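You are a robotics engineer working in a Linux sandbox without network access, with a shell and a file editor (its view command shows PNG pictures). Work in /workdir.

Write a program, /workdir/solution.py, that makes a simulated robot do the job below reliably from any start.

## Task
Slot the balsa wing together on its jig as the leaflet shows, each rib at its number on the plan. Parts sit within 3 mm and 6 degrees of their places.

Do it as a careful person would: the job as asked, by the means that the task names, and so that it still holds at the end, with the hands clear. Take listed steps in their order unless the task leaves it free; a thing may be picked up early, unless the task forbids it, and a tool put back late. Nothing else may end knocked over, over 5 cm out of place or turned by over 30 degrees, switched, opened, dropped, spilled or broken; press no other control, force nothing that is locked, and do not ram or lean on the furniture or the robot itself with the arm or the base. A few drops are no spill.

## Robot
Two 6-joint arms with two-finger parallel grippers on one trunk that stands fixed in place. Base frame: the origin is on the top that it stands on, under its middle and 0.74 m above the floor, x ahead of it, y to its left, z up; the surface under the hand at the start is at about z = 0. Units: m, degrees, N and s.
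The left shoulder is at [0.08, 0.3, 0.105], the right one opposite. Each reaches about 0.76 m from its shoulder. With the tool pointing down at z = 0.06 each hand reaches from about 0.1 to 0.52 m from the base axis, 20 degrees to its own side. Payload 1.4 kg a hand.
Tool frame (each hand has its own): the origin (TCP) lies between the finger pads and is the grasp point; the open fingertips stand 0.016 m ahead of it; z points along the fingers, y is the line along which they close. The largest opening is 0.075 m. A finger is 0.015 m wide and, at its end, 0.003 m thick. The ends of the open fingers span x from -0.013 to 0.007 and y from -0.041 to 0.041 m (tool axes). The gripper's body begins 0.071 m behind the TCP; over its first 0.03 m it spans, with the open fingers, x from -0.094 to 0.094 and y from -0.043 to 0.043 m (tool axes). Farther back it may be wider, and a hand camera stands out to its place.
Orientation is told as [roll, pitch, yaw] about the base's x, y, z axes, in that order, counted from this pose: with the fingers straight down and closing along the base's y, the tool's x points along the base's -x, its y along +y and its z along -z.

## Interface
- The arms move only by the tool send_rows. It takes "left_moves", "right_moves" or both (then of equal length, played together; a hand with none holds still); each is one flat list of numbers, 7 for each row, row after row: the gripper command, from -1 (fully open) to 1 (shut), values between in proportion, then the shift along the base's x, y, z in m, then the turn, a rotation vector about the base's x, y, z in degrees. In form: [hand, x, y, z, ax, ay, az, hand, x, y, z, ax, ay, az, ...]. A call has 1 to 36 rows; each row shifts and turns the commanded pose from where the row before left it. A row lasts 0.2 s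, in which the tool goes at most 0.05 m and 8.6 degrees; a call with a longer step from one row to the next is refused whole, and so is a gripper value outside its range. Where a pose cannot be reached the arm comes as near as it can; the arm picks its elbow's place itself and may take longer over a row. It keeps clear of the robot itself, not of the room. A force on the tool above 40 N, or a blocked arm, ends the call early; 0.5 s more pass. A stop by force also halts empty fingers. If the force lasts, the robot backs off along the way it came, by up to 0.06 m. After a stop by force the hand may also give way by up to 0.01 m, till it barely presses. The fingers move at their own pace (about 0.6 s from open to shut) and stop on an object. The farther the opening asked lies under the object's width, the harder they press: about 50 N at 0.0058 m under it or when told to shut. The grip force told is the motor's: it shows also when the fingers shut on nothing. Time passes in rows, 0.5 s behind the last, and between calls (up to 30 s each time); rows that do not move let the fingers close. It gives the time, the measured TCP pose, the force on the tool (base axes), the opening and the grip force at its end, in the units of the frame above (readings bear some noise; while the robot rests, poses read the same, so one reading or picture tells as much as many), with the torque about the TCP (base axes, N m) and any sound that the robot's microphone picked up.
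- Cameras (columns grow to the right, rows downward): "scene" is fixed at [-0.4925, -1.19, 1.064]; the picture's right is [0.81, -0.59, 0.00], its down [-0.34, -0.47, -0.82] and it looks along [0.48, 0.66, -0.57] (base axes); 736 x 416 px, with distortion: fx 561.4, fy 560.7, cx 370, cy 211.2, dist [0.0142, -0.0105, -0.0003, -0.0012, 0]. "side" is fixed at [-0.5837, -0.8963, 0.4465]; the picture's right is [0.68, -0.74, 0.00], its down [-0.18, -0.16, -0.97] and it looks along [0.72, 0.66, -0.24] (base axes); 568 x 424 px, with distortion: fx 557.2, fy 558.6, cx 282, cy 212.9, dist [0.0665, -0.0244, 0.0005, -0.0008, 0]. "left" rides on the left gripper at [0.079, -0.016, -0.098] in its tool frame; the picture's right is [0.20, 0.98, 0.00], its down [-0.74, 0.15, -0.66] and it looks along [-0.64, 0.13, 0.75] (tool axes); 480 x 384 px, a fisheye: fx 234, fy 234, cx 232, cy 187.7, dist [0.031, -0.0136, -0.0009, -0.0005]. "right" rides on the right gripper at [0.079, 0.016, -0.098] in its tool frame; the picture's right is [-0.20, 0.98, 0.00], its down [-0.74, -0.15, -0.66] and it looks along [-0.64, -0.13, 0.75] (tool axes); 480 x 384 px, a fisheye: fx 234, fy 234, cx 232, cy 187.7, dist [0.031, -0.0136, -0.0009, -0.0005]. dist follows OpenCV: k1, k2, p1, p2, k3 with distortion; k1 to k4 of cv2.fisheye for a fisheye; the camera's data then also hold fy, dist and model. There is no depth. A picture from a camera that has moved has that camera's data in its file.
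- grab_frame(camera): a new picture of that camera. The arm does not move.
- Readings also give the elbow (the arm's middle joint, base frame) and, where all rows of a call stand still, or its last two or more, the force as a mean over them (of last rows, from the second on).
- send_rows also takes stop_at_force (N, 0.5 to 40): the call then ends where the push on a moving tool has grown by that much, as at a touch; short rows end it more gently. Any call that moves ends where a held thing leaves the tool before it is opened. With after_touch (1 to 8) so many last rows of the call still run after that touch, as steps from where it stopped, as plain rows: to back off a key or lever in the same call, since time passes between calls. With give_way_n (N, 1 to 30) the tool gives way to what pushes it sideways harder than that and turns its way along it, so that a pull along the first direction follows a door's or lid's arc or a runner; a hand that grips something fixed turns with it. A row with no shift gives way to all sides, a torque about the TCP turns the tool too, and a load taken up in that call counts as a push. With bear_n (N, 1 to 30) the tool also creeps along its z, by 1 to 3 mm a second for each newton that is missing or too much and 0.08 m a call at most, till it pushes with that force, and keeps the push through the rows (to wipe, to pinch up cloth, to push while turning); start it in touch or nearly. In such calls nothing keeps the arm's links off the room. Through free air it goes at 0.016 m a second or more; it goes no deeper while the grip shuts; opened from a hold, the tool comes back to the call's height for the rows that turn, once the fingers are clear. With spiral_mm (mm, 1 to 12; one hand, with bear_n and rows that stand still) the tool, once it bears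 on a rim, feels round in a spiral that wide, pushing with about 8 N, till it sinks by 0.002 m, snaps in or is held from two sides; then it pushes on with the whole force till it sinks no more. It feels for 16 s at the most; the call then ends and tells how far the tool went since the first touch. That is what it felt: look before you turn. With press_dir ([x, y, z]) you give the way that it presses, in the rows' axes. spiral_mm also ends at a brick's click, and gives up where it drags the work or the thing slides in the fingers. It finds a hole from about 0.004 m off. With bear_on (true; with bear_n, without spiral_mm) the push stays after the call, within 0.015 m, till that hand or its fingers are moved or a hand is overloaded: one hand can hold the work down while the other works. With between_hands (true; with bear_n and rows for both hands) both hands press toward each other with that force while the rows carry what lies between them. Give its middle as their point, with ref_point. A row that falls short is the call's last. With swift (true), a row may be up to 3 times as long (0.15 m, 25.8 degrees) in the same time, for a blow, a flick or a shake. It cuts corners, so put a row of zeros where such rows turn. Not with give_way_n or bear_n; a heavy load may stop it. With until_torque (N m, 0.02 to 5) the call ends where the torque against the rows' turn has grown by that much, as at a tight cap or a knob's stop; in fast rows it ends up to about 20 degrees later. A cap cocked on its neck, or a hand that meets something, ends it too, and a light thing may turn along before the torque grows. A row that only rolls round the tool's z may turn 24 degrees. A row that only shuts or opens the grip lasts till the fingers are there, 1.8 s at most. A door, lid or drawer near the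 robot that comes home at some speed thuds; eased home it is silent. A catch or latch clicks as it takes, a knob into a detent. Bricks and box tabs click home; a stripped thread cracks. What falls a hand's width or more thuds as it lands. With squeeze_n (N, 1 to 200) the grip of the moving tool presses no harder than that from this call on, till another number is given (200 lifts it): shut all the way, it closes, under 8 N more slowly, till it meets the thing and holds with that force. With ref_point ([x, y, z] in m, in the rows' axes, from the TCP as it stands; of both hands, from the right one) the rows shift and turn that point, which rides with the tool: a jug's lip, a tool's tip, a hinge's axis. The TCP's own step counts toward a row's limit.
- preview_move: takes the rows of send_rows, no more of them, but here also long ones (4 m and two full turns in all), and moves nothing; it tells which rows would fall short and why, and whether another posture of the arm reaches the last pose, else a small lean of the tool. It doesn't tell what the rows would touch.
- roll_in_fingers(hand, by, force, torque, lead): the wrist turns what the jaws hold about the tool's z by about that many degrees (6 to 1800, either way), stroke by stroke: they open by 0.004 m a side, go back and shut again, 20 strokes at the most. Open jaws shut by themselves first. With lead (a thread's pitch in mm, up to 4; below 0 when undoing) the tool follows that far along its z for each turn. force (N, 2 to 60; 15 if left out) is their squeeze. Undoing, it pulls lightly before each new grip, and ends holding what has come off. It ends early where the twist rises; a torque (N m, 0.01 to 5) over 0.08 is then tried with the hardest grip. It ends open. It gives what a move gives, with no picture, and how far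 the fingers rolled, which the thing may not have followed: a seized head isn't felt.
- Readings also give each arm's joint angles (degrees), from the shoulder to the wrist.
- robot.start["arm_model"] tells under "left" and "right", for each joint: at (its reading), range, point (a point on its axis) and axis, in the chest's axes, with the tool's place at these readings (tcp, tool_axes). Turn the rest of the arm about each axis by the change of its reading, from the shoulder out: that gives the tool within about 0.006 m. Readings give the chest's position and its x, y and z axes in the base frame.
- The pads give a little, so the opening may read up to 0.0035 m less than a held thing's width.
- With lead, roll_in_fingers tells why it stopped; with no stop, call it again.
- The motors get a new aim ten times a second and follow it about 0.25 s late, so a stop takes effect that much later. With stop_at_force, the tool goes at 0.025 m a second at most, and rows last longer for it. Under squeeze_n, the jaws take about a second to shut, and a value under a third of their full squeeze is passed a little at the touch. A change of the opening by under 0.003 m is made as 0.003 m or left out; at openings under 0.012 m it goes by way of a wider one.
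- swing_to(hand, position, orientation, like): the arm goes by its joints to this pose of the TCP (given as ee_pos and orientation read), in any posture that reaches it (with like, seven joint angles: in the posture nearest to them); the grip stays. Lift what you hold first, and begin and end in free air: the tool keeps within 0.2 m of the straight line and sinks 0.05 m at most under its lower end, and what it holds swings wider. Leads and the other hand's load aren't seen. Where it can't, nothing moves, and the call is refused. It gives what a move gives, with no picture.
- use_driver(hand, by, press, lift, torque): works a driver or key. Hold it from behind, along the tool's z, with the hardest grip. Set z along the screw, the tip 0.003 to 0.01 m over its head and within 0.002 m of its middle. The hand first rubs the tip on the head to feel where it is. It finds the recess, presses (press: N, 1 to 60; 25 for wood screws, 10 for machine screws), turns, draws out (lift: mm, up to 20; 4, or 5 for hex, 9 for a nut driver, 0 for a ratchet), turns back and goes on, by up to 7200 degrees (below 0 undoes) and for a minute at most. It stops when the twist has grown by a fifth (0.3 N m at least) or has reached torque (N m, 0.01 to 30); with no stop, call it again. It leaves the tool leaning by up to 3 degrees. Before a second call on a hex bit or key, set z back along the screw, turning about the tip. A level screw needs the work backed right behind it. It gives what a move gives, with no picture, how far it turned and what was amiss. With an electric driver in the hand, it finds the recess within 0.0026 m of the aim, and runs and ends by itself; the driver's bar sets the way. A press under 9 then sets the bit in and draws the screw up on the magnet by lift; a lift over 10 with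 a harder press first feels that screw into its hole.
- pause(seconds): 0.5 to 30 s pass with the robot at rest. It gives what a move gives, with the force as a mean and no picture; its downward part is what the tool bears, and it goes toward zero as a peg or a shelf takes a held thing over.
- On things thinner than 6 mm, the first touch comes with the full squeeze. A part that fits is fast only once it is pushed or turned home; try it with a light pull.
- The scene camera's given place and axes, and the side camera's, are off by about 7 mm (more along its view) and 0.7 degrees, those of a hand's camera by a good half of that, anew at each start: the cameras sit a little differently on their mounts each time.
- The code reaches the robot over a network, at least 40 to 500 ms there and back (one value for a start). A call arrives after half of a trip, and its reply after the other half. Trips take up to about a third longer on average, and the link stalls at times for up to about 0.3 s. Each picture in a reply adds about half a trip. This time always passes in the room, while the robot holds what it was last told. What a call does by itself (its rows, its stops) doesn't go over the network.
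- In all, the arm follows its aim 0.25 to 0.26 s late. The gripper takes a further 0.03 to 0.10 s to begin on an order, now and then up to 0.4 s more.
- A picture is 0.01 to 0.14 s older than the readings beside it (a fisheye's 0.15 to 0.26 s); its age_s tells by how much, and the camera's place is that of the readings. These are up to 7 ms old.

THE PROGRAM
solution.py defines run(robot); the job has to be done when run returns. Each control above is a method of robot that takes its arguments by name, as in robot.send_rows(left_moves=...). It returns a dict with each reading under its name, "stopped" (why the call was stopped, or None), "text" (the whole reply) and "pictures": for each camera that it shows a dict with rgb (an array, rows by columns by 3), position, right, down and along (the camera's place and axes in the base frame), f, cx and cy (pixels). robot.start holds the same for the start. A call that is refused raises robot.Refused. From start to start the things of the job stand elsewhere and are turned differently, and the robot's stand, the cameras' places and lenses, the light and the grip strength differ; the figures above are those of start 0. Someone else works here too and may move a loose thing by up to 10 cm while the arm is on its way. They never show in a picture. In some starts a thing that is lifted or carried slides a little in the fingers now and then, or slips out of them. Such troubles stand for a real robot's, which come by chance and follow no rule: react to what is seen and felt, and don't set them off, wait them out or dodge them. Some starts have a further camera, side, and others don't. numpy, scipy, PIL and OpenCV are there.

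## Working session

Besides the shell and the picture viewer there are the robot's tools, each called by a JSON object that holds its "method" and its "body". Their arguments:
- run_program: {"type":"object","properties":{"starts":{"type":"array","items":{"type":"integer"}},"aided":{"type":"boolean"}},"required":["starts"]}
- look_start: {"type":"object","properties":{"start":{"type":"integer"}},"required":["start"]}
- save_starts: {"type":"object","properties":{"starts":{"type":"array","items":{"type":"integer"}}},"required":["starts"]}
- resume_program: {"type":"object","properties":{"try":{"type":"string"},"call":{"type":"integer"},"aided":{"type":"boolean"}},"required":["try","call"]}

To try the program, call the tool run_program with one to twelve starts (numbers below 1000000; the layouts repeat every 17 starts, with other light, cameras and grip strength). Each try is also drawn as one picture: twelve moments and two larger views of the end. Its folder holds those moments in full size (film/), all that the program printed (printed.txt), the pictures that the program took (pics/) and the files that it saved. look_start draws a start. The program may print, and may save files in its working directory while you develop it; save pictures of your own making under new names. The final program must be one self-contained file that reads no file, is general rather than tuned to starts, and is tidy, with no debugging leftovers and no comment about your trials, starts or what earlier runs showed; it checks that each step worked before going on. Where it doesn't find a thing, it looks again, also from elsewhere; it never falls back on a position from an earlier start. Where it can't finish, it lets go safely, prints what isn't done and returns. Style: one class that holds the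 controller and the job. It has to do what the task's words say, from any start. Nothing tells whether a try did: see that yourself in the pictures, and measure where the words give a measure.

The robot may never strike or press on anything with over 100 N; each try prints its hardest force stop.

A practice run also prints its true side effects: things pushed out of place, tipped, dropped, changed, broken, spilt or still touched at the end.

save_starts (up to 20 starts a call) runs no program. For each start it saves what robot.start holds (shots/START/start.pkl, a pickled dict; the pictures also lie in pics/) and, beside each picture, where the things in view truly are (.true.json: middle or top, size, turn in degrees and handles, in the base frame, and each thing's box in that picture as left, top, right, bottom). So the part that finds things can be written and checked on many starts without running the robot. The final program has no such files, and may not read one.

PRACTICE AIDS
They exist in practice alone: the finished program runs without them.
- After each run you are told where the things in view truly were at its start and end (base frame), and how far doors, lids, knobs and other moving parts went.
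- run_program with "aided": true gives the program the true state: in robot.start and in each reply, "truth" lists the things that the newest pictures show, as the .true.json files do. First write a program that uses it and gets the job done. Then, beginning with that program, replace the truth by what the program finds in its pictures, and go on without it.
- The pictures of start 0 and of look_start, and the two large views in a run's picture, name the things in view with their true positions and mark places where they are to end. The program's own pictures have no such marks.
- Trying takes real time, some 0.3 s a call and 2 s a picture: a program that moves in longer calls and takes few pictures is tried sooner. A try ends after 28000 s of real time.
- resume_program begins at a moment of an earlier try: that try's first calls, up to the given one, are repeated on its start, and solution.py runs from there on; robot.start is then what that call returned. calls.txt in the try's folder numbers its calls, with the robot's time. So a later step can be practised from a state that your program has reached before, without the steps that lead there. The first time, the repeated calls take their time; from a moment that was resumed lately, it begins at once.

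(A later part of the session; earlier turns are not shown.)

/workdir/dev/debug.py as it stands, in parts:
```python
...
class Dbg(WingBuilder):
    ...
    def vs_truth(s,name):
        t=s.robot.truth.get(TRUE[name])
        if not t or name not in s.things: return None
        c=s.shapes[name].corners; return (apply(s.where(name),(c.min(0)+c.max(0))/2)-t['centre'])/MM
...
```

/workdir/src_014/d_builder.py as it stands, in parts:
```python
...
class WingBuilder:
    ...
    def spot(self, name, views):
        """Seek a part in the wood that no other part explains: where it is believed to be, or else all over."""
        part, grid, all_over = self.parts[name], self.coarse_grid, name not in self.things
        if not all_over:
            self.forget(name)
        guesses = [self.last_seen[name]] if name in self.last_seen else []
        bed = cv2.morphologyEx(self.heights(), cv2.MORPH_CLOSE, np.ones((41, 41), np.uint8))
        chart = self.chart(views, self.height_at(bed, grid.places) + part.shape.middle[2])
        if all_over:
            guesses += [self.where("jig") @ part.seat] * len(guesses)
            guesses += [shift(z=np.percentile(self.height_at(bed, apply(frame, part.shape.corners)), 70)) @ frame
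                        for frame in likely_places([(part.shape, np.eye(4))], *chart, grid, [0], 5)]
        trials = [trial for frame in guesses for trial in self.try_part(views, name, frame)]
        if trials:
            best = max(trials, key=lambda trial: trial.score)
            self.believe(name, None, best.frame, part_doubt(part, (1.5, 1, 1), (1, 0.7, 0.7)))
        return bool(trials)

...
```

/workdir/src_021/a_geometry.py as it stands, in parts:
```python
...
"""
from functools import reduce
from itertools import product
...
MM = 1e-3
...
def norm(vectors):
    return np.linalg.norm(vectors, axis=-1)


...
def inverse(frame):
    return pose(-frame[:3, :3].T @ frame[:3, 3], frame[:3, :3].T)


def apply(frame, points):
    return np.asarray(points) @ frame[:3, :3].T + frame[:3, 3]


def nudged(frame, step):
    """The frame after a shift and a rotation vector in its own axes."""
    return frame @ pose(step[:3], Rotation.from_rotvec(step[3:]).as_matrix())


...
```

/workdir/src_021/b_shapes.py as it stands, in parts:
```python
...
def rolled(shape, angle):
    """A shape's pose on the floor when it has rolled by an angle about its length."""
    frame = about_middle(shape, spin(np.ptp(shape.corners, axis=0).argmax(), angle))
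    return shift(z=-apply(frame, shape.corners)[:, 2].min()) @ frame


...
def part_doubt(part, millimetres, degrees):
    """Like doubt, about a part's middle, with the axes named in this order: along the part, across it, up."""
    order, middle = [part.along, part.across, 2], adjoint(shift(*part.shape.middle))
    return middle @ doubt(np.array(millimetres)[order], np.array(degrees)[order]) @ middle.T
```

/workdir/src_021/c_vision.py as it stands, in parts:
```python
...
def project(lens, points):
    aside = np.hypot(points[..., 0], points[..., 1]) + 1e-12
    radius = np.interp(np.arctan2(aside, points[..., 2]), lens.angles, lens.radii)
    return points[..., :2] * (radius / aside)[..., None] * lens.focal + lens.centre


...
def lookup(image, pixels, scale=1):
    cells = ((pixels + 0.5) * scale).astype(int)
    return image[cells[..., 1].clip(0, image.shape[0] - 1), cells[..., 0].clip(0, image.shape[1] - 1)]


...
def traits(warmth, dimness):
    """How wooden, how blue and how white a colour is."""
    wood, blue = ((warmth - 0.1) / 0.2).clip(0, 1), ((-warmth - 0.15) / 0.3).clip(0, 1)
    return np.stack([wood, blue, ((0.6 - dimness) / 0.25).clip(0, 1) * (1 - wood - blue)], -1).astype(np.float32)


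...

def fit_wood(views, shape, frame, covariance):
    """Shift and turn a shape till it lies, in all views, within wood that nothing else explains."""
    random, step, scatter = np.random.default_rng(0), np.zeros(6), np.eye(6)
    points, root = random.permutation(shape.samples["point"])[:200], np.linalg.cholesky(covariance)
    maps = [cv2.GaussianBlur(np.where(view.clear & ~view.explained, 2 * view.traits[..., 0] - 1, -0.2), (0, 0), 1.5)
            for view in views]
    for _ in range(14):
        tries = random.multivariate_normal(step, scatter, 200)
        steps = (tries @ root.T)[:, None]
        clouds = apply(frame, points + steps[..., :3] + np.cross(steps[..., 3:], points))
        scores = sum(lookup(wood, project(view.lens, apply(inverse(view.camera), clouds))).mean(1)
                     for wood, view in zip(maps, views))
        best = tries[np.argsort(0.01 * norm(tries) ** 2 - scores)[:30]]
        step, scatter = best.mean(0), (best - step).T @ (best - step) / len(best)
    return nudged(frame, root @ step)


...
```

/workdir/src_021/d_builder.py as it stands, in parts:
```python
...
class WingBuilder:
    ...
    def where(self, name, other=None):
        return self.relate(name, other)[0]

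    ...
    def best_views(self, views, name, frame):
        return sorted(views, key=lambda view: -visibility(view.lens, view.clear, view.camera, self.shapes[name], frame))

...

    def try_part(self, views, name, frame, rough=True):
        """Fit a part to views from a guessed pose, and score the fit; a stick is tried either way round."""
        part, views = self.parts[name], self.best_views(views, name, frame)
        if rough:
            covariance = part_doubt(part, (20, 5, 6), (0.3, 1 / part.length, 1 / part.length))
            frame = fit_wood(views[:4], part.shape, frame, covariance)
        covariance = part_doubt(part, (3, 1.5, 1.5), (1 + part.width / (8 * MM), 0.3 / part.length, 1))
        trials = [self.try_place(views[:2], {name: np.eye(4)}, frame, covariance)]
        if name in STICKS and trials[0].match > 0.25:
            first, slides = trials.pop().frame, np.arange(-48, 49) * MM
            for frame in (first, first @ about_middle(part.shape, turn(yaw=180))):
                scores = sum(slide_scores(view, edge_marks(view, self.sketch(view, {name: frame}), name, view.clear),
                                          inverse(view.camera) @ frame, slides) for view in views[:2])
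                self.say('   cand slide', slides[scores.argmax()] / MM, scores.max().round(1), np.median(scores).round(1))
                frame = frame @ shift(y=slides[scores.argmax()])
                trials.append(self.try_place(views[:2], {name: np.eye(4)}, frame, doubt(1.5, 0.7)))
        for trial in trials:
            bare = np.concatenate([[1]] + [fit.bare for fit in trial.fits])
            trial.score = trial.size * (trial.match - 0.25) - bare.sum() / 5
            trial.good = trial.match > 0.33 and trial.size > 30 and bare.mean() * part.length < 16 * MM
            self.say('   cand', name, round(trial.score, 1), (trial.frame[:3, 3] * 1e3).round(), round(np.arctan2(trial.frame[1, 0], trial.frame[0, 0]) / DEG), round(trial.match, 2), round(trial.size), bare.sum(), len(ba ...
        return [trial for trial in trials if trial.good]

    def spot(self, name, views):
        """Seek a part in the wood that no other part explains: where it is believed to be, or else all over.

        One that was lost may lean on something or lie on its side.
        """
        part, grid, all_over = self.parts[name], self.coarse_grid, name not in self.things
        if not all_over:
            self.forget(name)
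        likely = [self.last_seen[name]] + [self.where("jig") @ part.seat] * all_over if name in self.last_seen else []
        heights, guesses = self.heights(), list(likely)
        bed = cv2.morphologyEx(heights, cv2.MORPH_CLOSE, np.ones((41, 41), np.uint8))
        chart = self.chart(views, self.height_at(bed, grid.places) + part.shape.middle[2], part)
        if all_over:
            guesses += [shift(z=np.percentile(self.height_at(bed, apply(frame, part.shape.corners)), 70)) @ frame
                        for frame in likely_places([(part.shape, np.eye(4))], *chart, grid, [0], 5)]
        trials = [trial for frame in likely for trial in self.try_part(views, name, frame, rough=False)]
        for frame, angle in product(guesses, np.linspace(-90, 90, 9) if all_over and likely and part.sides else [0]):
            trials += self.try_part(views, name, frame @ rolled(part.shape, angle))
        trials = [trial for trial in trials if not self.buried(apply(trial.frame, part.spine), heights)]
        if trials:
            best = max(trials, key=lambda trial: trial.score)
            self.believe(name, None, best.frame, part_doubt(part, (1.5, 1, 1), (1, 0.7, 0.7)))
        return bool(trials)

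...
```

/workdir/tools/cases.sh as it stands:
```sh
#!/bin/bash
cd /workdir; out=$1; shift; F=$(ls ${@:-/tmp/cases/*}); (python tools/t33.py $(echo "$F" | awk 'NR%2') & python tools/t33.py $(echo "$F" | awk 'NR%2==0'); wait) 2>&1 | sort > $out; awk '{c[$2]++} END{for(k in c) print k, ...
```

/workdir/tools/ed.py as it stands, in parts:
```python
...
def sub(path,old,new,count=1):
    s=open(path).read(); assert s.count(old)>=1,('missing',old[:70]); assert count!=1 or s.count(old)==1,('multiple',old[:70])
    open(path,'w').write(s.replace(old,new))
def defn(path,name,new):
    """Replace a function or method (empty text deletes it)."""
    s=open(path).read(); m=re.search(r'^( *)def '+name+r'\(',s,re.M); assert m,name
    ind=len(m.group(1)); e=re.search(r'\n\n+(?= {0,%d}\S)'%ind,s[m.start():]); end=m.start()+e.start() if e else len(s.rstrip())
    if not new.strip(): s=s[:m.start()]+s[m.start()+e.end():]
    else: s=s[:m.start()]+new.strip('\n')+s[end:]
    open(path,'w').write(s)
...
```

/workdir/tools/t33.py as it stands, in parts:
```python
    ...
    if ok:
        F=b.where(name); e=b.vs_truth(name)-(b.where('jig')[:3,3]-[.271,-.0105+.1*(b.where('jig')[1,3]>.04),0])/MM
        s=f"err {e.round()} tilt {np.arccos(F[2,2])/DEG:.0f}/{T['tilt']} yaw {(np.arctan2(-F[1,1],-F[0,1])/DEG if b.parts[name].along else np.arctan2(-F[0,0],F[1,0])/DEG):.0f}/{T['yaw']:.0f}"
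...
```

```bash
cd /workdir && cat src/b_shapes.py | sed -n 60,330p; cat tools/ed.py; cat mkfinal; cat dev/debug.py
```

```text
    starts, ends, faces, halves = map(np.array, zip(*edges))
    normals = np.array([unit(np.cross(p - p[0], np.roll(p, -1, 0) - p[0]).sum(0)) for p in loops])
    runs, lengths, printed = ends - starts, norm(ends - starts), faces[:, 0] == faces[:, 1]
    red, green, blue = np.log(colours[0])
    shape = Record(loops=loops, normals=normals, centres=np.array([p.mean(0) for p in loops]), corners=starts,
                   middle=(starts.min(0) + starts.max(0)) / 2, colours=np.array(colours),
                   hue=(red - green) / max(red - blue, 0.1))

    counts = np.ceil(lengths / (6 * MM)).astype(int) * ~printed
    edge, index = spread(counts)
    share = ((index[:, None] + [0, 1]) / counts[edge, None])[..., None]
    shape.pieces, shape.piece_faces = starts[edge, None] * (1 - share) + ends[edge, None] * share, faces[edge]

    counts = np.ceil(lengths / np.where(lengths > 30 * MM, 4 * MM, 2 * MM) - 0.3).astype(int).clip(1)
    edge, index = spread(counts)
    along = runs[edge] / (counts[edge, None] + 0.4)
    shape.sample_faces = faces[edge]
    shape.sharp = ((normals[faces[:, 0]] * normals[faces[:, 1]]).sum(1) < 0.85)[edge]
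    shape.samples = dict(point=starts[edge] + along * (index[:, None] + 0.7), along=along, printed=printed[edge],
                         across=np.cross(unit(along), [0, 0, 1]) * halves[edge, None],
                         stretch=edge * 20 + index // 10)
    return shape


def jig_shape():
    board = box("paper", (-59.75, 135.35), (-211.5, 191.7), (0, BOARD))
    board.sides = "board"
    solids = [board, box("blue", (-37.9, 61.9), (168.7, 179.8), (BOARD, BOARD + 22)),
              box("blue", (2, 27.9), (-202.9, -194.8), (BOARD, BOARD + 5.9))]
    for y, (x, gap) in product(POSTS, ((0, 2.8), (REAR, 2.3))):
        post = ((gap, 0), (9, 0), (9, 8.1), (gap + 1.5, 8.1), (gap, 6.6))
        solids.append(box("steel", (x - gap, x + gap), (y - 1.5, y + 1.5), (BOARD, BOARD + 3.5)))
        solids += [prism("blue", 1, (y - 5, y + 5), [(x + side * u, BOARD + v) for u, v in post]) for side in (-1, 1)]
    for pin in PINS:
        rings = [[(*p, BOARD + z) for p in ring(*pin, radius, 12)] for z, radius in ((0, 2.5), (9, 2.5), (11, 1.5))]
        solids += [loft("steel", rings[:2]), loft("steel", rings[1:])]
    lines = [((-37, y, BOARD), (86 + SWEEP * y, y, BOARD), 1.55) for y in STATIONS[:-1]]
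    lines += [((x, 167, BOARD), (x, -160, BOARD), half) for x, half in ((0, 2.55), (REAR, 2.05), (-31.28, 4.05))]
    lines += [((x + 160 * SWEEP, 160, BOARD), (x - 160 * SWEEP, -160, BOARD), 0) for x in (81.84, 104.02)]
    return make_shape(solids, lines)


def rib_rack_shape():
    ends = [-149] + [33 * slot + side for slot in range(-4, 5) for side in (-1.9, 1.9)] + [149]
    rails = [box("blue", (x - 4.7, x + 4.7), y, (6, 13.5)) for x in (-20, 60) for y in zip(ends[::2], ends[1::2])]
    return make_shape([box("rack", (-38, 71.5), (-148.5, 148.5), (0, 6))] + rails)


def stick_rack_shape():
    solids = [box("rack", (74, 94), (-97.2, 87.2), (0, 3.6))]
    for y in (95, -105):
        solids.append(box("rack", (-13.8, 182), (y - 7.8, y + 7.8), (0, 12)))
        for (x, gap), side in product(((0, 3), (32, 2.5), (64, 4.5), (98, 3.5)), (-1, 1)):
            solids.append(box("blue", (x + side * gap, x + side * (gap + 5.6)), (y - 5.8, y + 5.8), (12, 15.6)))
    return make_shape(solids)


def spar_shape(colour, width, height, floor):
    outline = [(-175, 0)] + [p for y in sorted(POSTS) for p in notch(y, 1.8, 0, 4)] + [(168, 0), (168, height)]
    outline += [p for y in STATIONS for p in notch(y, -1.75, height, floor)] + [(-175, height)]
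    return make_shape([prism(colour, 0, (-width / 2, width / 2), outline)])


def trailing_edge_shape():
    outline = [(104, -162), (104, 168), (81.85, 168)]
    for y in STATIONS:
        outline += [(81.85, y + 2.2), (87.75, y + 2.2), (87.75, max(y - 2.2, -161.9)), (81.85, y - 2.2)]
    outline = [(x + SWEEP * y, y) for x, y in outline[:-1]]
    flat = inverse(TRAILING_EDGE)[:2]
    loops = [np.array(loop) @ flat[:, :2].T + flat[:, 3] / MM for loop in [outline] + [ring(*p, 2.8, 8) for p in PINS]]
    return make_shape([prism("balsa", 2, (0, 7.1), *loops)])


def rib_tail(number):
    return 109.5 - 4.5 * number


def rib_shape(number):
    tail = rib_tail(number)
    outline = [(-38, 4.5), (-35, 0)] + notch(0, 2.8, 0, 7.2) + notch(REAR, 2.4, 0, 5.8) + [(tail, 0)]
    outline += [(tail * share, z) for share, z in ((1, 7), (0.8, 12.2), (0.6, 16.7), (0.4, 20.5), (0.2, 23.2))]
    outline += notch(0, -3.35, 24, 16.3, 1.7)
    outline += [(-12, 22.7), (-20, 19.7), (-26.9, 15), (-26.9, 3.3), (-35.5, 3.3), (-35.5, 8), (-38, 8)]
    return make_shape([prism("ply", 1, (-1.5, 1.5), outline, ring(-14.7, 9.9, 3.3, 8), ring(33.9, 9.9, 3.3, 8))])


def tip_shape():
    outline = [(-36.5, 15)]
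    for x, half in ((0, 3), (REAR, 2.5)):
        outline += [(x - half, 15), (x - half, 1.9), (x + half, 1.9), (x + half, 15)]
    outline += [(85, 15), (83.5, 10.5), (78, -0.3), (60.1, -10.2), (36.8, -15.2), (12.4, -16.2), (-9.9, -13.3),
                (-24.9, -6.4), (-34.7, 4.6)]
    return make_shape([prism("balsa", 2, (0, 16), outline)])


def finger_shape(side):
    """One finger in the tool's axes, with the gripper shut."""
    stations = ((16, -5.9, -0.1, 2.92), (-11.1, -29.3, 0.63, 7.72), (-53.3, -68.7, 3.73, 25.4), (-61, -90, 3.73, 25.4))
    loops = [[(x, side * y, z) for x, y in ((6.5, inner), (6.5, outer), (far, outer), (far, inner))]
             for z, far, inner, outer in stations]
    return make_shape([loft("finger", pair) for pair in zip(loops, loops[1:])])


TRAILING_EDGE = shift(93 * MM) @ turn(yaw=-np.arctan(SWEEP) / DEG)
STICKS = ("main spar", "rear spar", "trailing edge", "dowel", "top spar")
RIBS = tuple(f"rib {number}" for number in range(1, 10))
ORDER = STICKS[:3] + RIBS + ("tip block",) + STICKS[3:]
RIB_SLOTS = [shift(0, 33 * MM * slot, 6 * MM) for slot in range(-4, 5)]
STICK_BERTHS = [shift(x * MM, y * MM, 12 * MM) for x, y in ((0, 0), (32, 0), (150.4, -5.1), (64, -8), (98, -8))]
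RACKS = {"stick rack": dict(zip(STICKS, STICK_BERTHS)), "rib rack": dict(zip(RIBS, RIB_SLOTS))}


def about_middle(shape, change):
    return shift(*shape.middle) @ change @ shift(*-shape.middle)


def rolled(shape, angle):
    """A shape's pose on the floor when it has rolled by an angle about its length."""
    frame = about_middle(shape, spin(np.ptp(shape.corners, axis=0).argmax(), angle))
    return shift(z=-apply(frame, shape.corners)[:, 2].min()) @ frame


def make_stance(shape, angle, width, holds):
    """How a part is pinched across its width when it has rolled by an angle.

    Each hold (best first) is a place along the part and the fingertips' height above the floor.
    """
    size, frame, grips, costs = np.ptp(shape.corners, axis=0), rolled(shape, angle), [], []
    for (place, height), flip, pitch in product(holds, (0, 180), range(-40, 41, 10)):
        tip = np.eye(3)[size.argmax()] * place + [0, 0, height + 8 * abs(np.sin(pitch * DEG)) * (width > 3)]
        grips.append(pose(tip * MM) @ turn(0, pitch, flip - 90 * size.argmax()) @ DOWN @ shift(3 * MM, 0, -FINGERTIP))
        costs.append(25 * ((place - holds[0][0]) * MM / size.max()) ** 2 + (pitch / 20) ** 2)
    return Record(shape=shape, roll=angle, on_floor=frame, width=width * MM, wide=width > 25,
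                  grips=inverse(frame) @ np.array(grips), costs=np.array(costs))


def make_part(shape, seat, width, holds, way, plain=False):
    """A part, upright, with its seat on the jig, the way into it and its stances on either side.

    The way lists its poses in the seat's axes, beginning in free air. A plain stick goes in either way round, and only
    the root stop tells its place lengthwise.
    """
    size, upright = np.ptp(shape.corners, axis=0), make_stance(shape, 0, width, holds)
    along, side_height = int(size.argmax()), max(0.5, width / 2 - 2)
    side_holds = [(place, side_height) for place in ((-20, 20, -60, 60) if along else (-18,))]
    return Record(**vars(upright), seat=shift(z=BOARD * MM) @ seat, length=size.max(), along=along, across=1 - along,
                  spine=shape.middle + np.outer(np.linspace(-0.5, 0.5, 21), np.eye(3)[along] * size), way=way, plain=plain,
                  sides=[make_stance(shape, angle, size[2] / MM, side_holds) for angle in (-90, 90)])


def make_parts():
    def way(*places):
        return [shift(0, y * MM, z * MM) for y, z in places]

    def bays(height):
        return [(y, height) for y in (-20, 20, -60, 60)]

    dowel = make_shape([prism("beech", 1, (-162, 168), ring(0, 4, 3.97, 16))])
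    top_spar = make_shape([box("cedar", (-2.95, 2.95), (-162, 168), (0, 8))])
    past_stop = way((-5, 16), (1, 11), (0.8, 3), (0, 0))
    heel_first = [frame @ shift(0.5 * MM, -16.2 * MM) @ turn(roll=17) @ shift(y=16.2 * MM)
                  for frame in way((-0.5, 17), (0.6, 7), (1.2, 0))]
    nose_first = [shift(z=z * MM) @ turn(pitch=pitch) for z, pitch in ((19, -1.5), (4, -1.5), (0, 0))]
    root_first = [shift(x * MM, y * MM, z * MM) @ turn(roll=roll)
                  for x, y, z, roll in ((-0.7, -4, 24, -3), (-0.7, -4, 18, -3), (-0.7, 4, 13, -3), (0, 3, 0, 0))]
    parts = {
        "main spar": make_part(spar_shape("walnut", 5, 14.1, 7.1), shift(), 5, bays(4), past_stop),
        "rear spar": make_part(spar_shape("balsa", 4, 11.1, 5.5), shift(REAR * MM), 4, bays(3), past_stop),
        "trailing edge": make_part(trailing_edge_shape(), TRAILING_EDGE, 22, bays(1.8), way((0, 16), (0, 0))),
        "tip block": make_part(tip_shape(), shift(y=-178 * MM), 31, [(21, 9.5)], heel_first),
        "dowel": make_part(dowel, shift(-31.25 * MM, 0, 3.3 * MM), 8, bays(0), root_first, plain=True),
        "top spar": make_part(top_spar, shift(z=16.3 * MM), 6, bays(1), way((-4, 14), (-3.5, 0)), plain=True)}
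    for number, (name, y) in enumerate(zip(RIBS, STATIONS), 1):
        holds = [(21, 10), (rib_tail(number) - 30, 6)]
        parts[name] = make_part(rib_shape(number), shift(y=y * MM), 3, holds[:1 + (number == 1)], nose_first)
    parts["dowel"].sides = []
    return parts


def part_doubt(part, millimetres, degrees):
    """Like doubt, about a part's middle, with the axes named in this order: along the part, across it, up."""
    order, middle = [part.along, part.across, 2], adjoint(shift(*part.shape.middle))
    return middle @ doubt(np.array(millimetres)[order], np.array(degrees)[order]) @ middle.T


import re
def sub(path,old,new,count=1):
    s=open(path).read(); assert s.count(old)>=1,('missing',old[:70]); assert count!=1 or s.count(old)==1,('multiple',old[:70])
    open(path,'w').write(s.replace(old,new))
def defn(path,name,new):
    """Replace a function or method (empty text deletes it)."""
    s=open(path).read(); m=re.search(r'^( *)def '+name+r'\(',s,re.M); assert m,name
    ind=len(m.group(1)); e=re.search(r'\n\n+(?= {0,%d}\S)'%ind,s[m.start():]); end=m.start()+e.start() if e else len(s.rstrip())
    if not new.strip(): s=s[:m.start()]+s[m.start()+e.end():]
    else: s=s[:m.start()]+new.strip('\n')+s[end:]
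    open(path,'w').write(s)
A,B,C,D=['/workdir/src/'+n for n in('a_geometry.py','b_shapes.py','c_vision.py','d_builder.py')]
#!/bin/sh
# builds the self-contained program
cd /workdir && ./mk && python - <<'P'
import re
s=open('dev/wing.py').read()
s=''.join(l for l in s.splitlines(True) if 'self.say(' not in l and not l.strip().startswith('before = self.things'))
s=re.sub(r'def mmdeg.*\n\n\n','',s)
open('final.py','w').write(s); compile(s,'final.py','exec')
print(len(s.splitlines()),'lines; longest',max(map(len,s.splitlines())))
P
"""Development wrapper: logs, snapshots, truth comparison."""
import os; os.environ['OMP_NUM_THREADS']='1'; os.environ['OPENBLAS_NUM_THREADS']='1'
import sys,pickle,copy,time,traceback,glob
import numpy as np, cv2
cv2.setNumThreads(1)
try:
    from threadpoolctl import threadpool_limits; threadpool_limits(1)
except Exception: pass
import wing
from wing import *
np.set_printoptions(precision=2,suppress=True,linewidth=220,legacy='1.25')
STATIC=('robot','parts','shapes','fingers','fine_grid','coarse_grid','out','hull','troubles')
import __main__
if not hasattr(__main__,'Refused'): __main__.Refused=ValueError
def mmdeg(s): return np.asarray(s)/np.repeat([MM,DEG],3)
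class Tap:
    def __init__(s,r): s.r=r; s.start=r.start; s.Refused=r.Refused; s.n=0; s.truth={}; s.f=open('log.pkl','wb'); s.note('start',{},r.start)
    def note(s,k,a,r):
        for t in r.get('truth') or []: s.truth[t['name']]=t
        r=dict(r)
        if k!='start' and r.get('pictures'): r['pictures']={c:{**p,'rgb':None} for c,p in r['pictures'].items()}
        s.dump(dict(kind=k,n=s.n,args=a,r=r))
    def dump(s,e): pickle.dump(e,s.f); s.f.flush()
    def __getattr__(s,k):
        def f(**a):
            s.n+=1; r=getattr(s.r,k)(**a); s.note(k,a,r); return r
        return f
def snapshot(b):
    d={k:v for k,v in b.__dict__.items() if k not in STATIC and k not in('arms','views')}
    d['reading']={k:v for k,v in d['reading'].items() if k!='pictures'}
    d['arms']={h:{k:v for k,v in a.__dict__.items() if k!='lens'} for h,a in b.arms.items()}
    d['blur']={h:getattr(a.lens,'blur',None) for h,a in b.arms.items()}
    return copy.deepcopy(d)
def restore(b,d):
    d=copy.deepcopy(d)
    for h,a in d.pop('arms').items(): b.arms[h].__dict__.update(a)
    for h,x in d.pop('blur').items():
        if x: b.arms[h].lens.blur=x
    b.__dict__.update(d)
def entries(run,start='*'):
    d=glob.glob(f'/workdir/runs/{run:03d}_start{start}')[0]; out=[]
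    with open(d+'/log.pkl','rb') as f:
        while True:
            try: e=pickle.load(f)
            except Exception: break
            e['dir']=d; out.append(e)
    files=sorted((f for f in glob.glob(d+'/pics/*.png') if not os.path.basename(f).startswith('000_')),key=lambda f:int(os.path.basename(f).split('_')[0]))
    g=[e for e in out if e['kind']=='grab_frame']
    for e,f in zip(g,files[len(files)-len(g):] if len(files)>=len(g) else files): e['file']=f
    return out
def withpic(e):
    r=dict(e['r'])
    if e['kind']=='grab_frame':
        c=e['args']['camera']; r['pictures']={c:{**r['pictures'][c],'rgb':cv2.imread(e['file'])[...,::-1].copy()}}
    return r
class Replay:
    Refused=ValueError
    def __init__(s,run,start='*'): s.E=entries(run,start); s.start=s.E[0]['r']; s.calls={e['n']:e for e in s.E if e['kind'] not in('start','snap')}; s.snaps={e['n']:e['d'] for e in s.E if e['kind']=='snap'}; s.n=0; s.truth={}
    def dump(s,e): pass
    def __getattr__(s,k):
        def f(**a):
            s.n+=1
            if s.n not in s.calls or s.calls[s.n]['kind']!=k: raise EOFError(f'replay diverged at {s.n} {k}')
            r=withpic(s.calls[s.n])
            for t in r.get('truth') or []: s.truth[t['name']]=t
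            return r
        return f
NUM='one two three four five six seven eight nine'.split()
TRUE={'main spar':'main spar','rear spar':'rear spar','trailing edge':'trailing edge strip','dowel':'leading edge dowel','top spar':'top spar','tip block':'wing tip block',**{f'rib {i+1}':f'number {n} rib' for i,n in enumerate(NUM)}}
def short(n): return ''.join(w[:2] for w in n.split())
class Dbg(WingBuilder):
    out=None
    def say(s,*a): print(f'[{s.robot.n}]',*a,file=s.out or sys.stdout,flush=True)
    def measure(s,v,name,*a,**k):
        f=super().measure(v,name,*a,**k); v.__dict__.setdefault('fits',{})[name]=f; return f
    def snap(s,hand):
        v=super().snap(hand); v.fits={}; return v
    def look(s,hand,*a,**k):
        s.robot.dump(dict(kind='snap',n=s.robot.n,d=snapshot(s)))
        v=super().look(hand,*a,**k)
        s.say('  look',hand[0],' '.join(f"{short(n)}:{f.match*100:.0f}/{f.size:.0f}"+(f"s{f.surprise:.0f}" if f.surprise>3 else '')+('' if f.good else '!') for n,f in v.fits.items() if f))
        return v
    def vs_truth(s,name):
        t=s.robot.truth.get(TRUE[name])
        if not t or name not in s.things: return None
        c=s.shapes[name].corners; return (apply(s.where(name),(c.min(0)+c.max(0))/2)-t['centre'])/MM
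    def truly(s,name):
        t=s.robot.truth.get(TRUE[name])
        if not t: return None
        c=apply(s.parts[name].seat,s.shapes[name].corners); y=-0.0105+0.1*(s.where('jig')[1,3]>0.04)
        return (np.array(t['centre'])-(c.min(0)+c.max(0))/2-[0.271,y,0])/MM,t['yaw'],t['tilt'],t['foot_top_z']
def overlay(b,v,rgb,k=2,trial=()):
    d=b.sketch(v,trial); L=cv2.resize(d.labels.astype(np.float32),None,fx=k/2,fy=k/2,interpolation=cv2.INTER_NEAREST)
    im=cv2.resize(np.ascontiguousarray(rgb[:v.lens.rows]),None,fx=k,fy=k,interpolation=cv2.INTER_CUBIC)
    for n in d.placed:
        m=edge_marks(v,d,n,v.lens.inside if n in b.fingers else v.clear)
        if not m: continue
        T=d.placed[n][1]; off,q,_=edge_candidates(v,m,T,2); h=(q/(1+(off/.7)**2)**2).max(1)
        for p,x in zip(in_picture(v.lens,m,T)[0],h): cv2.circle(im,tuple(int(a) for a in((p+.5)*k-.5)*16),7*k,(0,255,0) if x>.5 else (255,255,0) if x>.15 else (255,0,0),-1,cv2.LINE_AA,4)
    return np.ascontiguousarray(im[::-1,::-1])
def go(robot,job=None,resume=None,cls=Dbg):
    t=time.process_time(); w=time.time()
    if resume:
        old=Replay(*resume[:2]); now=robot.start
        class P:
            start=old.start; Refused=robot.Refused
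            def __getattr__(s,k): return getattr(robot,k)
        b=cls(Tap(P())); restore(b,old.snaps[resume[2]]); b.robot.n=resume[2]
    else: b=cls(Tap(robot))
    b.out=open('dbg.txt','w')
    try: (job or cls.run)(b)
    except Exception as e: print("EXC",repr(e)); traceback.print_exc(file=b.out)
    b.robot.dump(dict(kind='snap',n=b.robot.n,d=snapshot(b)))
    print('calls',b.robot.n,'sim',b.reading['time_s'],'cpu',round(time.process_time()-t),'wall',round(time.time()-w)); b.out.close()
def at(run,start,n,R=None):
    """The builder just before the look that is call n, and that look."""
    R=R or Replay(run,start); b=Dbg(R); restore(b,R.snaps[n-1]); R.n=n-1; e=R.calls[n]; h=e['args']['camera']
    return b,h,withpic(e)['pictures'][h]['rgb']
```

```bash
cd /workdir && head -20 src/a_geometry.py && python - <<'P'
import sys; sys.path.insert(0,'tools')
from ed import *
defn(C,'fit_wood','''
def fit_wood(views, shape, frame, covariance, ground):
    """Shift and turn a shape till it lies, in all views, within wood that nothing else explains, and not below the ground."""
    random, step, scatter = np.random.default_rng(0), np.zeros(6), np.eye(6)
    points, root = random.permutation(shape.samples["point"])[:200], np.linalg.cholesky(covariance)
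    maps = [cv2.GaussianBlur(np.where(view.clear & ~view.explained, 2 * view.traits[..., 0] - 1, -0.2), (0, 0), 1.5)
            for view in views]
    for _ in range(14):
        tries = random.multivariate_normal(step, scatter, 200)
        steps = (tries @ root.T)[:, None]
        clouds = apply(frame, points + steps[..., :3] + np.cross(steps[..., 3:], points))
        scores = sum(lookup(wood, project(view.lens, apply(inverse(view.camera), clouds))).mean(1)
                     for wood, view in zip(maps, views))
        sunk = (ground(clouds) - clouds[..., 2] - MM).clip(0).mean(1) / (2 * MM)
        best = tries[np.argsort(0.01 * norm(tries) ** 2 + sunk - scores)[:30]]
        step, scatter = best.mean(0), (best - step).T @ (best - step) / len(best)
    return nudged(frame, root @ step)
''')
sub(D,'''    def try_part(self, views, name, frame, rough=True):
        """Fit a part to views from a guessed pose, and score the fit; a stick is tried either way round."""
        part, views = self.parts[name], self.best_views(views, name, frame)
        if rough:
            covariance = part_doubt(part, (20, 5, 6), (0.3, 1 / part.length, 1 / part.length))
            frame = fit_wood(views[:4], part.shape, frame, covariance)
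''','''    def try_part(self, views, name, frame, ground=None):
        """Fit a part to views from a guessed pose, and score the fit; a stick is tried either way round.

        Where the ground's heights are given, the guess is a rough one.
        """
        part, views = self.parts[name], self.best_views(views, name, frame)
        if ground is not None:
            covariance = part_doubt(part, (20, 5, 6), (0.3, 1 / part.length, 1 / part.length))
            frame = fit_wood(views[:4], part.shape, frame, covariance, partial(self.height_at, ground))
''')
sub(D,'''        bed = cv2.morphologyEx(heights, cv2.MORPH_CLOSE, np.ones((41, 41), np.uint8))
''','''        bed = cv2.morphologyEx(heights, cv2.MORPH_CLOSE, np.ones((41, 41), np.uint8))
        ground = cv2.morphologyEx(heights, cv2.MORPH_OPEN, np.ones((15, 15), np.uint8))
''')
sub(D,"self.try_part(views, name, frame, rough=False)","self.try_part(views, name, frame)")
sub(D,"frame @ rolled(part.shape, angle))","frame @ rolled(part.shape, angle), ground)")
sub(A,"from functools import reduce","from functools import partial, reduce")
P
sleep 240; cat /tmp/bash_jobs.1000/05951a8ea2ce/stdout; wc -l /tmp/c0.txt
```

```text
"""Slots the balsa wing together on its jig.

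The hand cameras' pictures are compared with drawings of the jig, the racks and
the parts. One Kalman filter turns these fits into the places of all things and
the errors of the arms. Each part is picked, steered over its place by sight,
lowered, let go and checked before the next one is begun.

Lengths are in metres, except in the shapes' outlines and where marked with MM.
"""
from functools import reduce
from itertools import product
from types import SimpleNamespace as Record

import cv2
import numpy as np
from scipy.optimize import linear_sum_assignment
from scipy.spatial import ConvexHull
from scipy.spatial.transform import Rotation

MM = 1e-3
0 /tmp/c0.txt
```

```bash
cd /workdir && for i in $(seq 56); do [ -f /tmp/bash_jobs.1000/05951a8ea2ce/rc ] && break; sleep 10; done; cat /tmp/bash_jobs.1000/05951a8ea2ce/stdout | tail -70
```

```text
(no output)
```

```bash
cd /workdir && for i in $(seq 56); do [ -f /tmp/bash_jobs.1000/05951a8ea2ce/rc ] && break; sleep 10; done; cat /tmp/bash_jobs.1000/05951a8ea2ce/stdout | tail -70
```

```text
none 23
BAD 36
ok 103
016_35_45_tibl BAD  err [  7. -11.  -7.] tilt 10/0 yaw -19/-5 | 9.4 [474. -40. -2.] 71 0.37 80 1 1683 3 s
016_35_64_tibl BAD  err [  4. -11.  -5.] tilt 5/0 yaw -14/-5 | 15.2 [474. -41. -3.] 76 0.45 78 1 1666 27 s
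016_35_86_masp none  | 13.2 [422. 428. -2.] -93 0.32 206 10 1120 7 s
016_36_45_tibl BAD  err [ -6. -13.  -4.] tilt 14/0 yaw 146/171 | 15.9 [ 608. -218. -9.] -124 0.41 123 19 2814 3 s
016_36_66_tibl BAD  err [ -6. -11.  -3.] tilt 7/0 yaw 159/171 | 22.6 [ 604. -212. -6.] -111 0.58 69 1 1592 28 s
016_41_1038_tosp BAD  err [ -67. -324.    6.] tilt 67/61 yaw -89/0 | 86.7 [267. 99. 19.] 0 0.6 281 53 3773 62 s
016_41_1066_tosp BAD  err [ -69. -346.   11.] tilt 11/61 yaw 91/0 | 86.1 [266. 77. 24.] -179 0.51 351 33 4761 67 s
016_41_808_tosp BAD  err [ -69. -347.   12.] tilt 14/61 yaw 91/0 | 93.5 [265. 76. 25.] -179 0.52 382 44 4855 71 s
016_41_900_tosp BAD  err [ -70. -330.   12.] tilt 14/61 yaw -89/0 | 98.5 [265. 88. 25.] 1 0.54 374 43 4653 59 s
016_44_45_tibl none  | 0.5 [ 583. -302. -1.] 4 0.27 41 1 908 3 s
016_46_45_tibl BAD  err [ 1. 14. -0.] tilt 1/0 yaw -3/-6 | 32.8 [461. -31. -0.] 87 0.54 113 1 2206 3 s
016_50_45_tibl BAD  err [12. 14. -0.] tilt 0/0 yaw -176/179 | 54.7 [438. -7. -0.] -86 0.68 129 1 3700 3 s
016_50_47_resp BAD  err [-21.   8.  -0.] tilt 0/0 yaw 6/1 | 157.0 [358. 360. 12.] 96 0.64 404 1 4410 8 s
016_50_613_tibl BAD  err [11. 14.  0.] tilt 90/90 yaw -176/52 | 54.2 [437. -7. 16.] -86 0.65 137 1 2875 28 s
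016_67_45_tibl BAD  err [12. 13. -0.] tilt 0/0 yaw -176/179 | 46.1 [435. -7. -0.] -86 0.68 108 1 2798 3 s
016_67_47_resp BAD  err [-21.   8.  -0.] tilt 0/0 yaw 6/1 | 136.7 [357. 361. 12.] 96 0.61 384 1 4085 8 s
016_67_669_tibl BAD  err [11. 13.  0.] tilt 0/0 yaw -177/179 | 51.4 [440. -7. 0.] -87 0.68 119 1 2919 30 s
018_103_45_tibl none  | -0.1 [465. -33. 2.] 57 0.28 70 11 1360 3 s
018_107_125_masp none  | -297.3 [313. 349. 17.] -89 0.09 169 1352 1845 4 s
018_107_142_masp none  | -8.6 [ 687. -536. 9.] -103 0.0 3 39 39 4 s
018_107_160_masp none  | -0.2 [107. 427. 9.] 176 0.0 0 1 1 5 s
018_107_178_masp none  | -312.8 [330. 350. 16.] -89 0.12 159 1463 2036 4 s
018_107_196_masp none  | -76.1 [469. 376. 14.] -88 0.26 64 385 786 5 s
018_107_45_tibl none  | 7.7 [ 467. -168. -2.] 72 0.31 161 12 4509 3 s
018_112_45_tibl none  | 0.5 [ 587. -303. -0.] 4 0.27 41 1 954 3 s
018_118_45_tibl BAD  err [11. 13.  0.] tilt 0/0 yaw -176/179 | 61.9 [442. -9. 0.] -86 0.64 161 1 4960 3 s
018_118_47_resp BAD  err [-20.   7.  -0.] tilt 0/0 yaw 6/1 | 134.9 [365. 359. 12.] 96 0.59 395 1 4105 10 s
019_120_45_tibl none  | 5.0 [502. -33. -24.] 109 0.31 82 1 1568 4 s
019_121_266_resp none  | 22.7 [187. 147. 0.] 178 0.32 351 7 2364 43 s
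019_124_328_ri1 none  | -1.6 [ 402. -299. 16.] -95 0.25 183 10 4552 32 s
019_124_346_ri1 none  | -2.1 [ 403. -299. 11.] -93 0.24 115 3 2407 29 s
019_124_45_tibl none  | 3.9 [ 457. -169. -7.] 75 0.28 180 12 4597 4 s
019_124_62_tibl none  | -4.1 [ 460. -165. -10.] 73 0.24 162 12 4310 3 s
019_129_45_tibl none  | -22.7 [ 625. -303. -11.] -180 0.16 56 87 977 3 s
020_131_206_tibl BAD  err [ 1. 15. -0.] tilt 0/0 yaw 4/0 | 68.1 [462. -32. -0.] 94 0.71 148 1 2914 27 s
020_131_276_do BAD  err [-24.   7.   0.] tilt 0/30 yaw -175/0 | 59.8 [350. 296. 12.] -85 0.53 215 1 3520 8 s
020_131_45_tibl BAD  err [ 0. 14. -0.] tilt 0/0 yaw -2/-6 | 58.7 [456. -30. -0.] 88 0.66 145 1 2812 3 s
020_131_83_tosp BAD  err [-27.   7.  -0.] tilt 68/62 yaw 5/0 | 99.6 [353. 326. 15.] 95 0.64 259 1 3271 60 s
020_132_352_do BAD  err [-41.  -1.  -0.] tilt 0/150 yaw -180/0 | 26.1 [339. 333. 12.] -90 0.44 137 1 2053 9 s
020_133_282_do BAD  err [-51.   0.   1.] tilt 0/0 yaw -179/0 | 28.5 [324. 376. 13.] -89 0.46 154 17 2348 9 s
020_134_266_do BAD  err [-45.  -1.   0.] tilt 0/0 yaw -180/0 | 42.4 [329. 393. 12.] -90 0.52 158 3 2468 8 s
020_135_45_tibl BAD  err [13. 15. -0.] tilt 0/0 yaw -176/179 | 41.8 [433. -3. -1.] -86 0.63 111 1 2841 4 s
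020_135_47_resp BAD  err [-23.   8.  -1.] tilt 0/0 yaw 7/1 | 143.8 [350. 364. 12.] 97 0.62 393 1 4343 9 s
020_135_87_tosp BAD  err [-31.   8.   0.] tilt 64/60 yaw -175/0 | 94.4 [345. 446. 15.] -85 0.58 284 1 2974 66 s
020_137_154_tibl BAD  err [11. -5. -9.] tilt 9/0 yaw -9/5 | 8.4 [485. -33. -5.] 81 0.37 74 2 1570 33 s
020_137_241_do BAD  err [14. -6. -0.] tilt 0/0 yaw 177/0 | 77.7 [394. 288. 12.] -93 0.65 192 1 3294 10 s
020_137_45_tibl BAD  err [  9. -10.  -8.] tilt 12/0 yaw -22/-5 | 8.3 [476. -38. -3.] 68 0.37 75 3 1574 5 s
020_137_85_tosp BAD  err [15. -6.  1.] tilt 44/42 yaw 177/0 | 112.0 [398. 323. 15.] -93 0.72 238 1 3759 77 s
021_138_45_tibl BAD  err [ -6. -11.  -2.] tilt 12/0 yaw 151/171 | 13.4 [ 602. -212. -7.] -119 0.4 110 13 2421 5 s
021_140_45_tibl none  | -11.3 [468. -42. 0.] 88 0.27 188 77 4404 5 s
021_140_62_tibl BAD  err [13. 13. -2.] tilt 5/0 yaw -4/-3 | 24.0 [467. -48. -0.] 86 0.46 114 1 2200 4 s
021_141_45_tibl none  | 5.6 [ 460. -171. -6.] 75 0.29 181 6 4718 5 s
021_141_62_tibl none  | 8.7 [ 459. -169. -2.] 73 0.32 164 16 4520 4 s
021_142_263_ri2 BAD  err [360.   0.   1.] tilt 48/90 yaw -17/-13 | 1.2 [601. -68. 9.] 73 0.33 49 15 235 41 s
021_146_45_tibl none  | -24.1 [ 621. -296. -11.] -180 0.13 45 93 983 4 s
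021_146_558_ri9 none  | -4.0 [ 310. -265. 2.] -58 0.21 75 4 1106 35 s
021_152_45_tibl BAD  err [11. 13. -0.] tilt 0/0 yaw -176/179 | 57.2 [436. -8. -0.] -86 0.7 127 1 3918 5 s
021_152_47_resp BAD  err [-19.   7.  -0.] tilt 0/0 yaw 6/1 | 169.3 [360. 360. 12.] 96 0.66 410 1 4319 10 s
021_154_45_tibl none  | 5.6 [505. -39. -23.] 108 0.33 78 2 1452 4 s
```

```bash
cd /workdir && python - <<'P'
import sys; sys.path.insert(0,'tools')
from ed import *
sub('tools/t33.py',"F=b.where(name); e=b.vs_truth(name)-(b.where('jig')[:3,3]-[.271,-.0105+.1*(b.where('jig')[1,3]>.04),0])/MM","F=b.where(name,'jig'); e=(apply(F,b.shapes[name].middle)+[.271,-.0105+.1*(b.where('jig')[1,3]>.04),0]-T['centre'])/MM")
P
./mk; time tools/cases.sh /tmp/c1.txt /tmp/cases/*_ri* /tmp/cases/*_45_tibl* /tmp/cases/*_62_tibl* ; join <(cut -c1-200 /tmp/c1.txt) <(awk '{for(i=1;i<=NF;i++) if($i=="|") print $1,"|| was",$2,$(i+1)}' /tmp/c0.txt)
```

```text
none 3
ok 57
016_35_45_tibl ok err [ 0. -1. -1.] tilt 1/0 yaw -6/-5 | 27.3 [471. -39. -0.] 81 0.55 91 1 1829 4 s || was BAD 9.4
016_36_45_tibl ok err [-3. 1. 2.] tilt 6/0 yaw 160/171 | 37.0 [ 596. -210. -1.] -112 0.56 134 21 3207 4 s || was BAD 15.9
016_40_45_tibl ok err [ 0. -1. -0.] tilt 0/0 yaw 4/4 | 33.1 [475. -15. -0.] 93 0.59 97 1 1784 4 s || was ok 26.4
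016_41_45_tibl ok err [-0. -1. 0.] tilt 0/0 yaw 2/3 | 47.2 [465. 6. 0.] 93 0.62 128 1 2502 4 s || was ok 47.1
016_42_45_tibl ok err [-0. -0. -1.] tilt 0/0 yaw -11/-11 | 52.4 [450. -13. -1.] 77 0.64 135 1 3256 3 s || was ok 40.2
016_43_45_tibl ok err [ 0. -1. 0.] tilt 0/0 yaw -1/0 | 53.1 [455. -11. 0.] 92 0.62 144 1 2834 4 s || was ok 51.9
016_44_45_tibl ok err [-0. 0. -0.] tilt 0/0 yaw -89/-89 | 29.8 [ 575. -303. -0.] 2 0.7 67 1 1696 3 s || was none 0.5
016_44_62_tibl ok err [-1. -0. 0.] tilt 1/0 yaw -89/-89 | 30.5 [ 574. -303. 0.] 2 0.68 72 1 1591 3 s || was ok 30.3
016_45_45_tibl ok err [-0. -1. -0.] tilt 1/0 yaw 159/160 | 49.6 [468. -32. -0.] -107 0.69 112 1 2733 4 s || was ok 49.5
016_46_45_tibl ok err [ 0. -1. -0.] tilt 0/0 yaw -7/-6 | 34.3 [461. -30. 0.] 88 0.54 118 1 2214 4 s || was BAD 32.8
016_47_45_tibl ok err [ 0. 0. -0.] tilt 0/0 yaw -171/-171 | 58.7 [459. 30. -0.] -81 0.73 123 1 3477 4 s || was ok 58.3
016_50_45_tibl ok err [ 0. 0. -0.] tilt 0/0 yaw 179/179 | 55.4 [438. -7. -0.] -86 0.68 130 1 3710 4 s || was BAD 54.7
016_67_45_tibl ok err [ 0. -0. -0.] tilt 0/0 yaw 179/179 | 46.2 [435. -7. -0.] -86 0.68 108 1 2800 4 s || was BAD 46.1
018_103_45_tibl ok err [-0. -1. -0.] tilt 1/0 yaw -6/-5 | 28.9 [466. -37. 0.] 82 0.55 96 1 1896 4 s || was none -0.1
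018_103_62_tibl ok err [ 0. -1. -0.] tilt 0/0 yaw -5/-5 | 33.6 [466. -37. -0.] 83 0.59 99 1 1920 4 s || was ok 16.2
018_105_45_tibl ok err [ 0. -1. 0.] tilt 0/0 yaw 4/4 | 74.9 [ 458. -151. 0.] 96 0.67 177 1 4424 4 s || was ok 34.8
018_107_45_tibl ok err [ 0. -0. 0.] tilt 0/0 yaw -14/-14 | 81.1 [ 464. -177. 0.] 77 0.66 196 1 5416 4 s || was none 7.7
018_107_62_tibl ok err [ 0. -0. 1.] tilt 0/0 yaw -14/-14 | 72.3 [ 464. -177. 1.] 77 0.62 194 1 5269 4 s || was ok 72.6
018_112_45_tibl ok err [-0. 0. -0.] tilt 1/0 yaw -89/-89 | 29.2 [ 580. -304. -0.] 2 0.69 67 1 1677 3 s || was none 0.5
018_112_62_tibl ok err [-1. -0. 1.] tilt 0/0 yaw -89/-89 | 24.8 [ 578. -304. 1.] 2 0.64 73 18 1590 3 s || was ok 24.5
018_118_45_tibl ok err [-0. -0. 0.] tilt 0/0 yaw 179/179 | 61.6 [442. -9. 0.] -86 0.64 160 1 4963 4 s || was BAD 61.9
019_120_45_tibl ok err [ 0. -1. -1.] tilt 1/0 yaw -6/-5 | 28.5 [469. -40. -0.] 81 0.55 96 1 1861 3 s || was none 5.0
019_120_62_tibl ok err [ 0. -1. -0.] tilt 0/0 yaw -5/-5 | 28.0 [469. -39. -0.] 82 0.55 94 1 1836 3 s || was ok 15.8
019_121_45_tibl ok err [-0. 2. 0.] tilt 2/0 yaw 167/171 | 51.2 [ 603. -211. -1.] -104 0.65 128 1 3170 3 s || was ok 27.5
019_122_45_tibl ok err [ 0. -1. 0.] tilt 0/0 yaw 4/4 | 82.5 [ 461. -150. 0.] 95 0.72 176 1 4512 4 s || was ok 50.6
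019_124_328_ri1 none | 3.5 [ 403. -299. 14.] -89 0.29 106 1 2388 35 s || was none -1.6
019_124_346_ri1 ok err [0. 0. 0.] tilt 89/90 yaw 177/22 | 13.0 [ 402. -299. 15.] -92 0.34 141 1 2759 34 s || was none -2.1
019_124_364_ri1 ok err [ 0. 0. -1.] tilt 89/90 yaw 177/22 | 22.2 [ 402. -299. 14.] -91 0.37 195 1 4420 35 s || was ok 22.6
019_124_45_tibl ok err [ 0. -0. 0.] tilt 0/0 yaw -14/-14 | 84.7 [ 452. -174. 0.] 78 0.68 197 1 5337 4 s || was none 3.9
019_124_62_tibl ok err [ 0. -0. 0.] tilt 0/0 yaw -14/-14 | 85.8 [ 452. -174. 0.] 78 0.69 197 1 5423 3 s || was none -4.1
019_125_234_ri1 ok err [ 1. -0. -1.] tilt 89/90 yaw -178/124 | 28.0 [ 384. -197. 14.] -88 0.42 167 1 3627 33 s || was ok 26.7
019_125_270_ri1 ok err [ 0. -0. -1.] tilt 89/90 yaw -179/106 | 28.3 [ 384. -198. 14.] -90 0.42 172 2 3613 32 s || was ok 28.3
019_125_45_tibl ok err [ 0. -1. -0.] tilt 1/0 yaw 4/4 | 35.1 [473. -10. -0.] 93 0.65 88 1 1649 3 s || was ok 28.2
019_129_45_tibl ok err [-1. 1. 0.] tilt 1/0 yaw -89/-89 | 5.2 [ 583. -304. 0.] 2 0.61 78 114 1734 3 s || was none -22.7
019_129_62_tibl ok err [-1. -0. 0.] tilt 0/0 yaw -89/-89 | 1.7 [ 583. -305. 0.] 2 0.59 78 125 1713 3 s || was ok 1.7
020_131_45_tibl ok err [-0. -1. -0.] tilt 0/0 yaw -6/-6 | 59.2 [456. -29. -0.] 88 0.66 146 1 2807 3 s || was BAD 58.7
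020_132_45_tibl ok err [-0. -0. 0.] tilt 0/0 yaw -171/-171 | 57.8 [448. 19. 0.] -81 0.69 133 1 3053 4 s || was ok 58.1
020_133_45_tibl ok err [ 0. -1. -0.] tilt 0/0 yaw 18/18 | 34.3 [470. -32. -0.] 109 0.59 102 2 1853 3 s || was ok 32.9
020_134_45_tibl ok err [-1. -0. 0.] tilt 0/0 yaw 2/2 | 56.1 [450. -70. 0.] 92 0.64 146 1 2719 3 s || was ok 56.2
020_135_45_tibl ok err [ 0. -0. -0.] tilt 0/0 yaw 179/179 | 41.0 [432. -3. -0.] -85 0.62 111 1 2837 3 s || was BAD 41.8
020_137_45_tibl ok err [ 1. -1. -1.] tilt 2/0 yaw -7/-5 | 31.1 [473. -39. -1.] 81 0.62 85 1 1739 3 s || was BAD 8.3
021_138_45_tibl ok err [-3. 1. 1.] tilt 4/0 yaw 164/171 | 46.0 [ 593. -205. -0.] -108 0.64 120 2 2652 4 s || was BAD 13.4
021_139_45_tibl ok err [ 0. -1. 0.] tilt 0/0 yaw 4/4 | 70.4 [ 459. -147. 0.] 96 0.66 171 1 4318 3 s || was ok 46.3
021_140_45_tibl ok err [ 0. -1. 0.] tilt 0/0 yaw -3/-3 | 82.7 [467. -47. 0.] 91 0.68 195 1 4905 4 s || was none -11.3
021_140_62_tibl ok err [-0. -1. 0.] tilt 0/0 yaw -3/-3 | 43.4 [467. -47. 0.] 91 0.62 117 1 2310 3 s || was BAD 24.0
021_141_45_tibl ok err [ 0. -0. 0.] tilt 0/0 yaw -14/-14 | 93.2 [ 455. -176. 0.] 78 0.73 194 1 5375 4 s || was none 5.6
021_141_62_tibl ok err [ 0. -0. 0.] tilt 0/0 yaw -14/-14 | 92.2 [ 455. -176. 0.] 78 0.73 193 1 5299 3 s || was none 8.7
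021_142_263_ri2 ok err [-0. -1. 1.] tilt 68/90 yaw -180/-13 | 39.6 [230. -5. 10.] -90 0.42 230 3 4690 34 s || was BAD 1.2
021_142_45_tibl ok err [ 0. -1. -0.] tilt 0/0 yaw 4/4 | 36.9 [476. -11. -0.] 94 0.62 100 1 1847 3 s || was ok 17.2
021_143_45_tibl ok err [-1. -1. 1.] tilt 0/0 yaw 2/3 | 47.3 [465. 3. 1.] 93 0.63 126 1 2387 4 s || was ok 47.4
021_144_45_tibl ok err [-0. -1. -0.] tilt 0/0 yaw -11/-11 | 41.7 [443. -18. -0.] 76 0.61 116 1 2420 3 s || was ok 40.0
021_145_45_tibl ok err [ 0. -1. 0.] tilt 0/0 yaw -1/0 | 58.1 [450. -16. 0.] 92 0.64 148 1 3066 4 s || was ok 57.9
021_146_45_tibl ok err [-1. 0. 1.] tilt 0/0 yaw -89/-89 | 5.7 [ 578. -298. 1.] 2 0.62 78 116 1721 3 s || was none -24.1
021_146_558_ri9 none | -1.4 [ 308. -262. 11.] -60 0.27 133 23 2281 33 s || was none -4.0
021_146_576_ri9 none | 11.9 [306. -19. 34.] 94 0.32 162 1 880 32 s || was ok 16.6
021_146_62_tibl ok err [-1. -0. 0.] tilt 0/0 yaw -89/-89 | 6.7 [ 578. -298. 0.] 2 0.63 78 117 1713 3 s || was ok 6.5
021_147_45_tibl ok err [ 0. -1. -0.] tilt 1/0 yaw 159/160 | 48.7 [465. -38. -1.] -108 0.71 107 1 2632 3 s || was ok 48.2
021_152_45_tibl ok err [ 0. 0. -0.] tilt 0/0 yaw 179/179 | 57.0 [436. -8. -0.] -86 0.7 127 1 3916 4 s || was BAD 57.2
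021_154_45_tibl ok err [-0. -1. -1.] tilt 1/0 yaw -6/-5 | 23.8 [473. -37. -0.] 81 0.54 82 1 1682 3 s || was none 5.6
021_154_62_tibl ok err [-0. -1. -0.] tilt 0/0 yaw -5/-5 | 42.2 [473. -37. -0.] 83 0.63 112 1 2076 3 s || was ok 17.8
real	4m39.750s
user	8m8.564s
sys	0m1.739s
```

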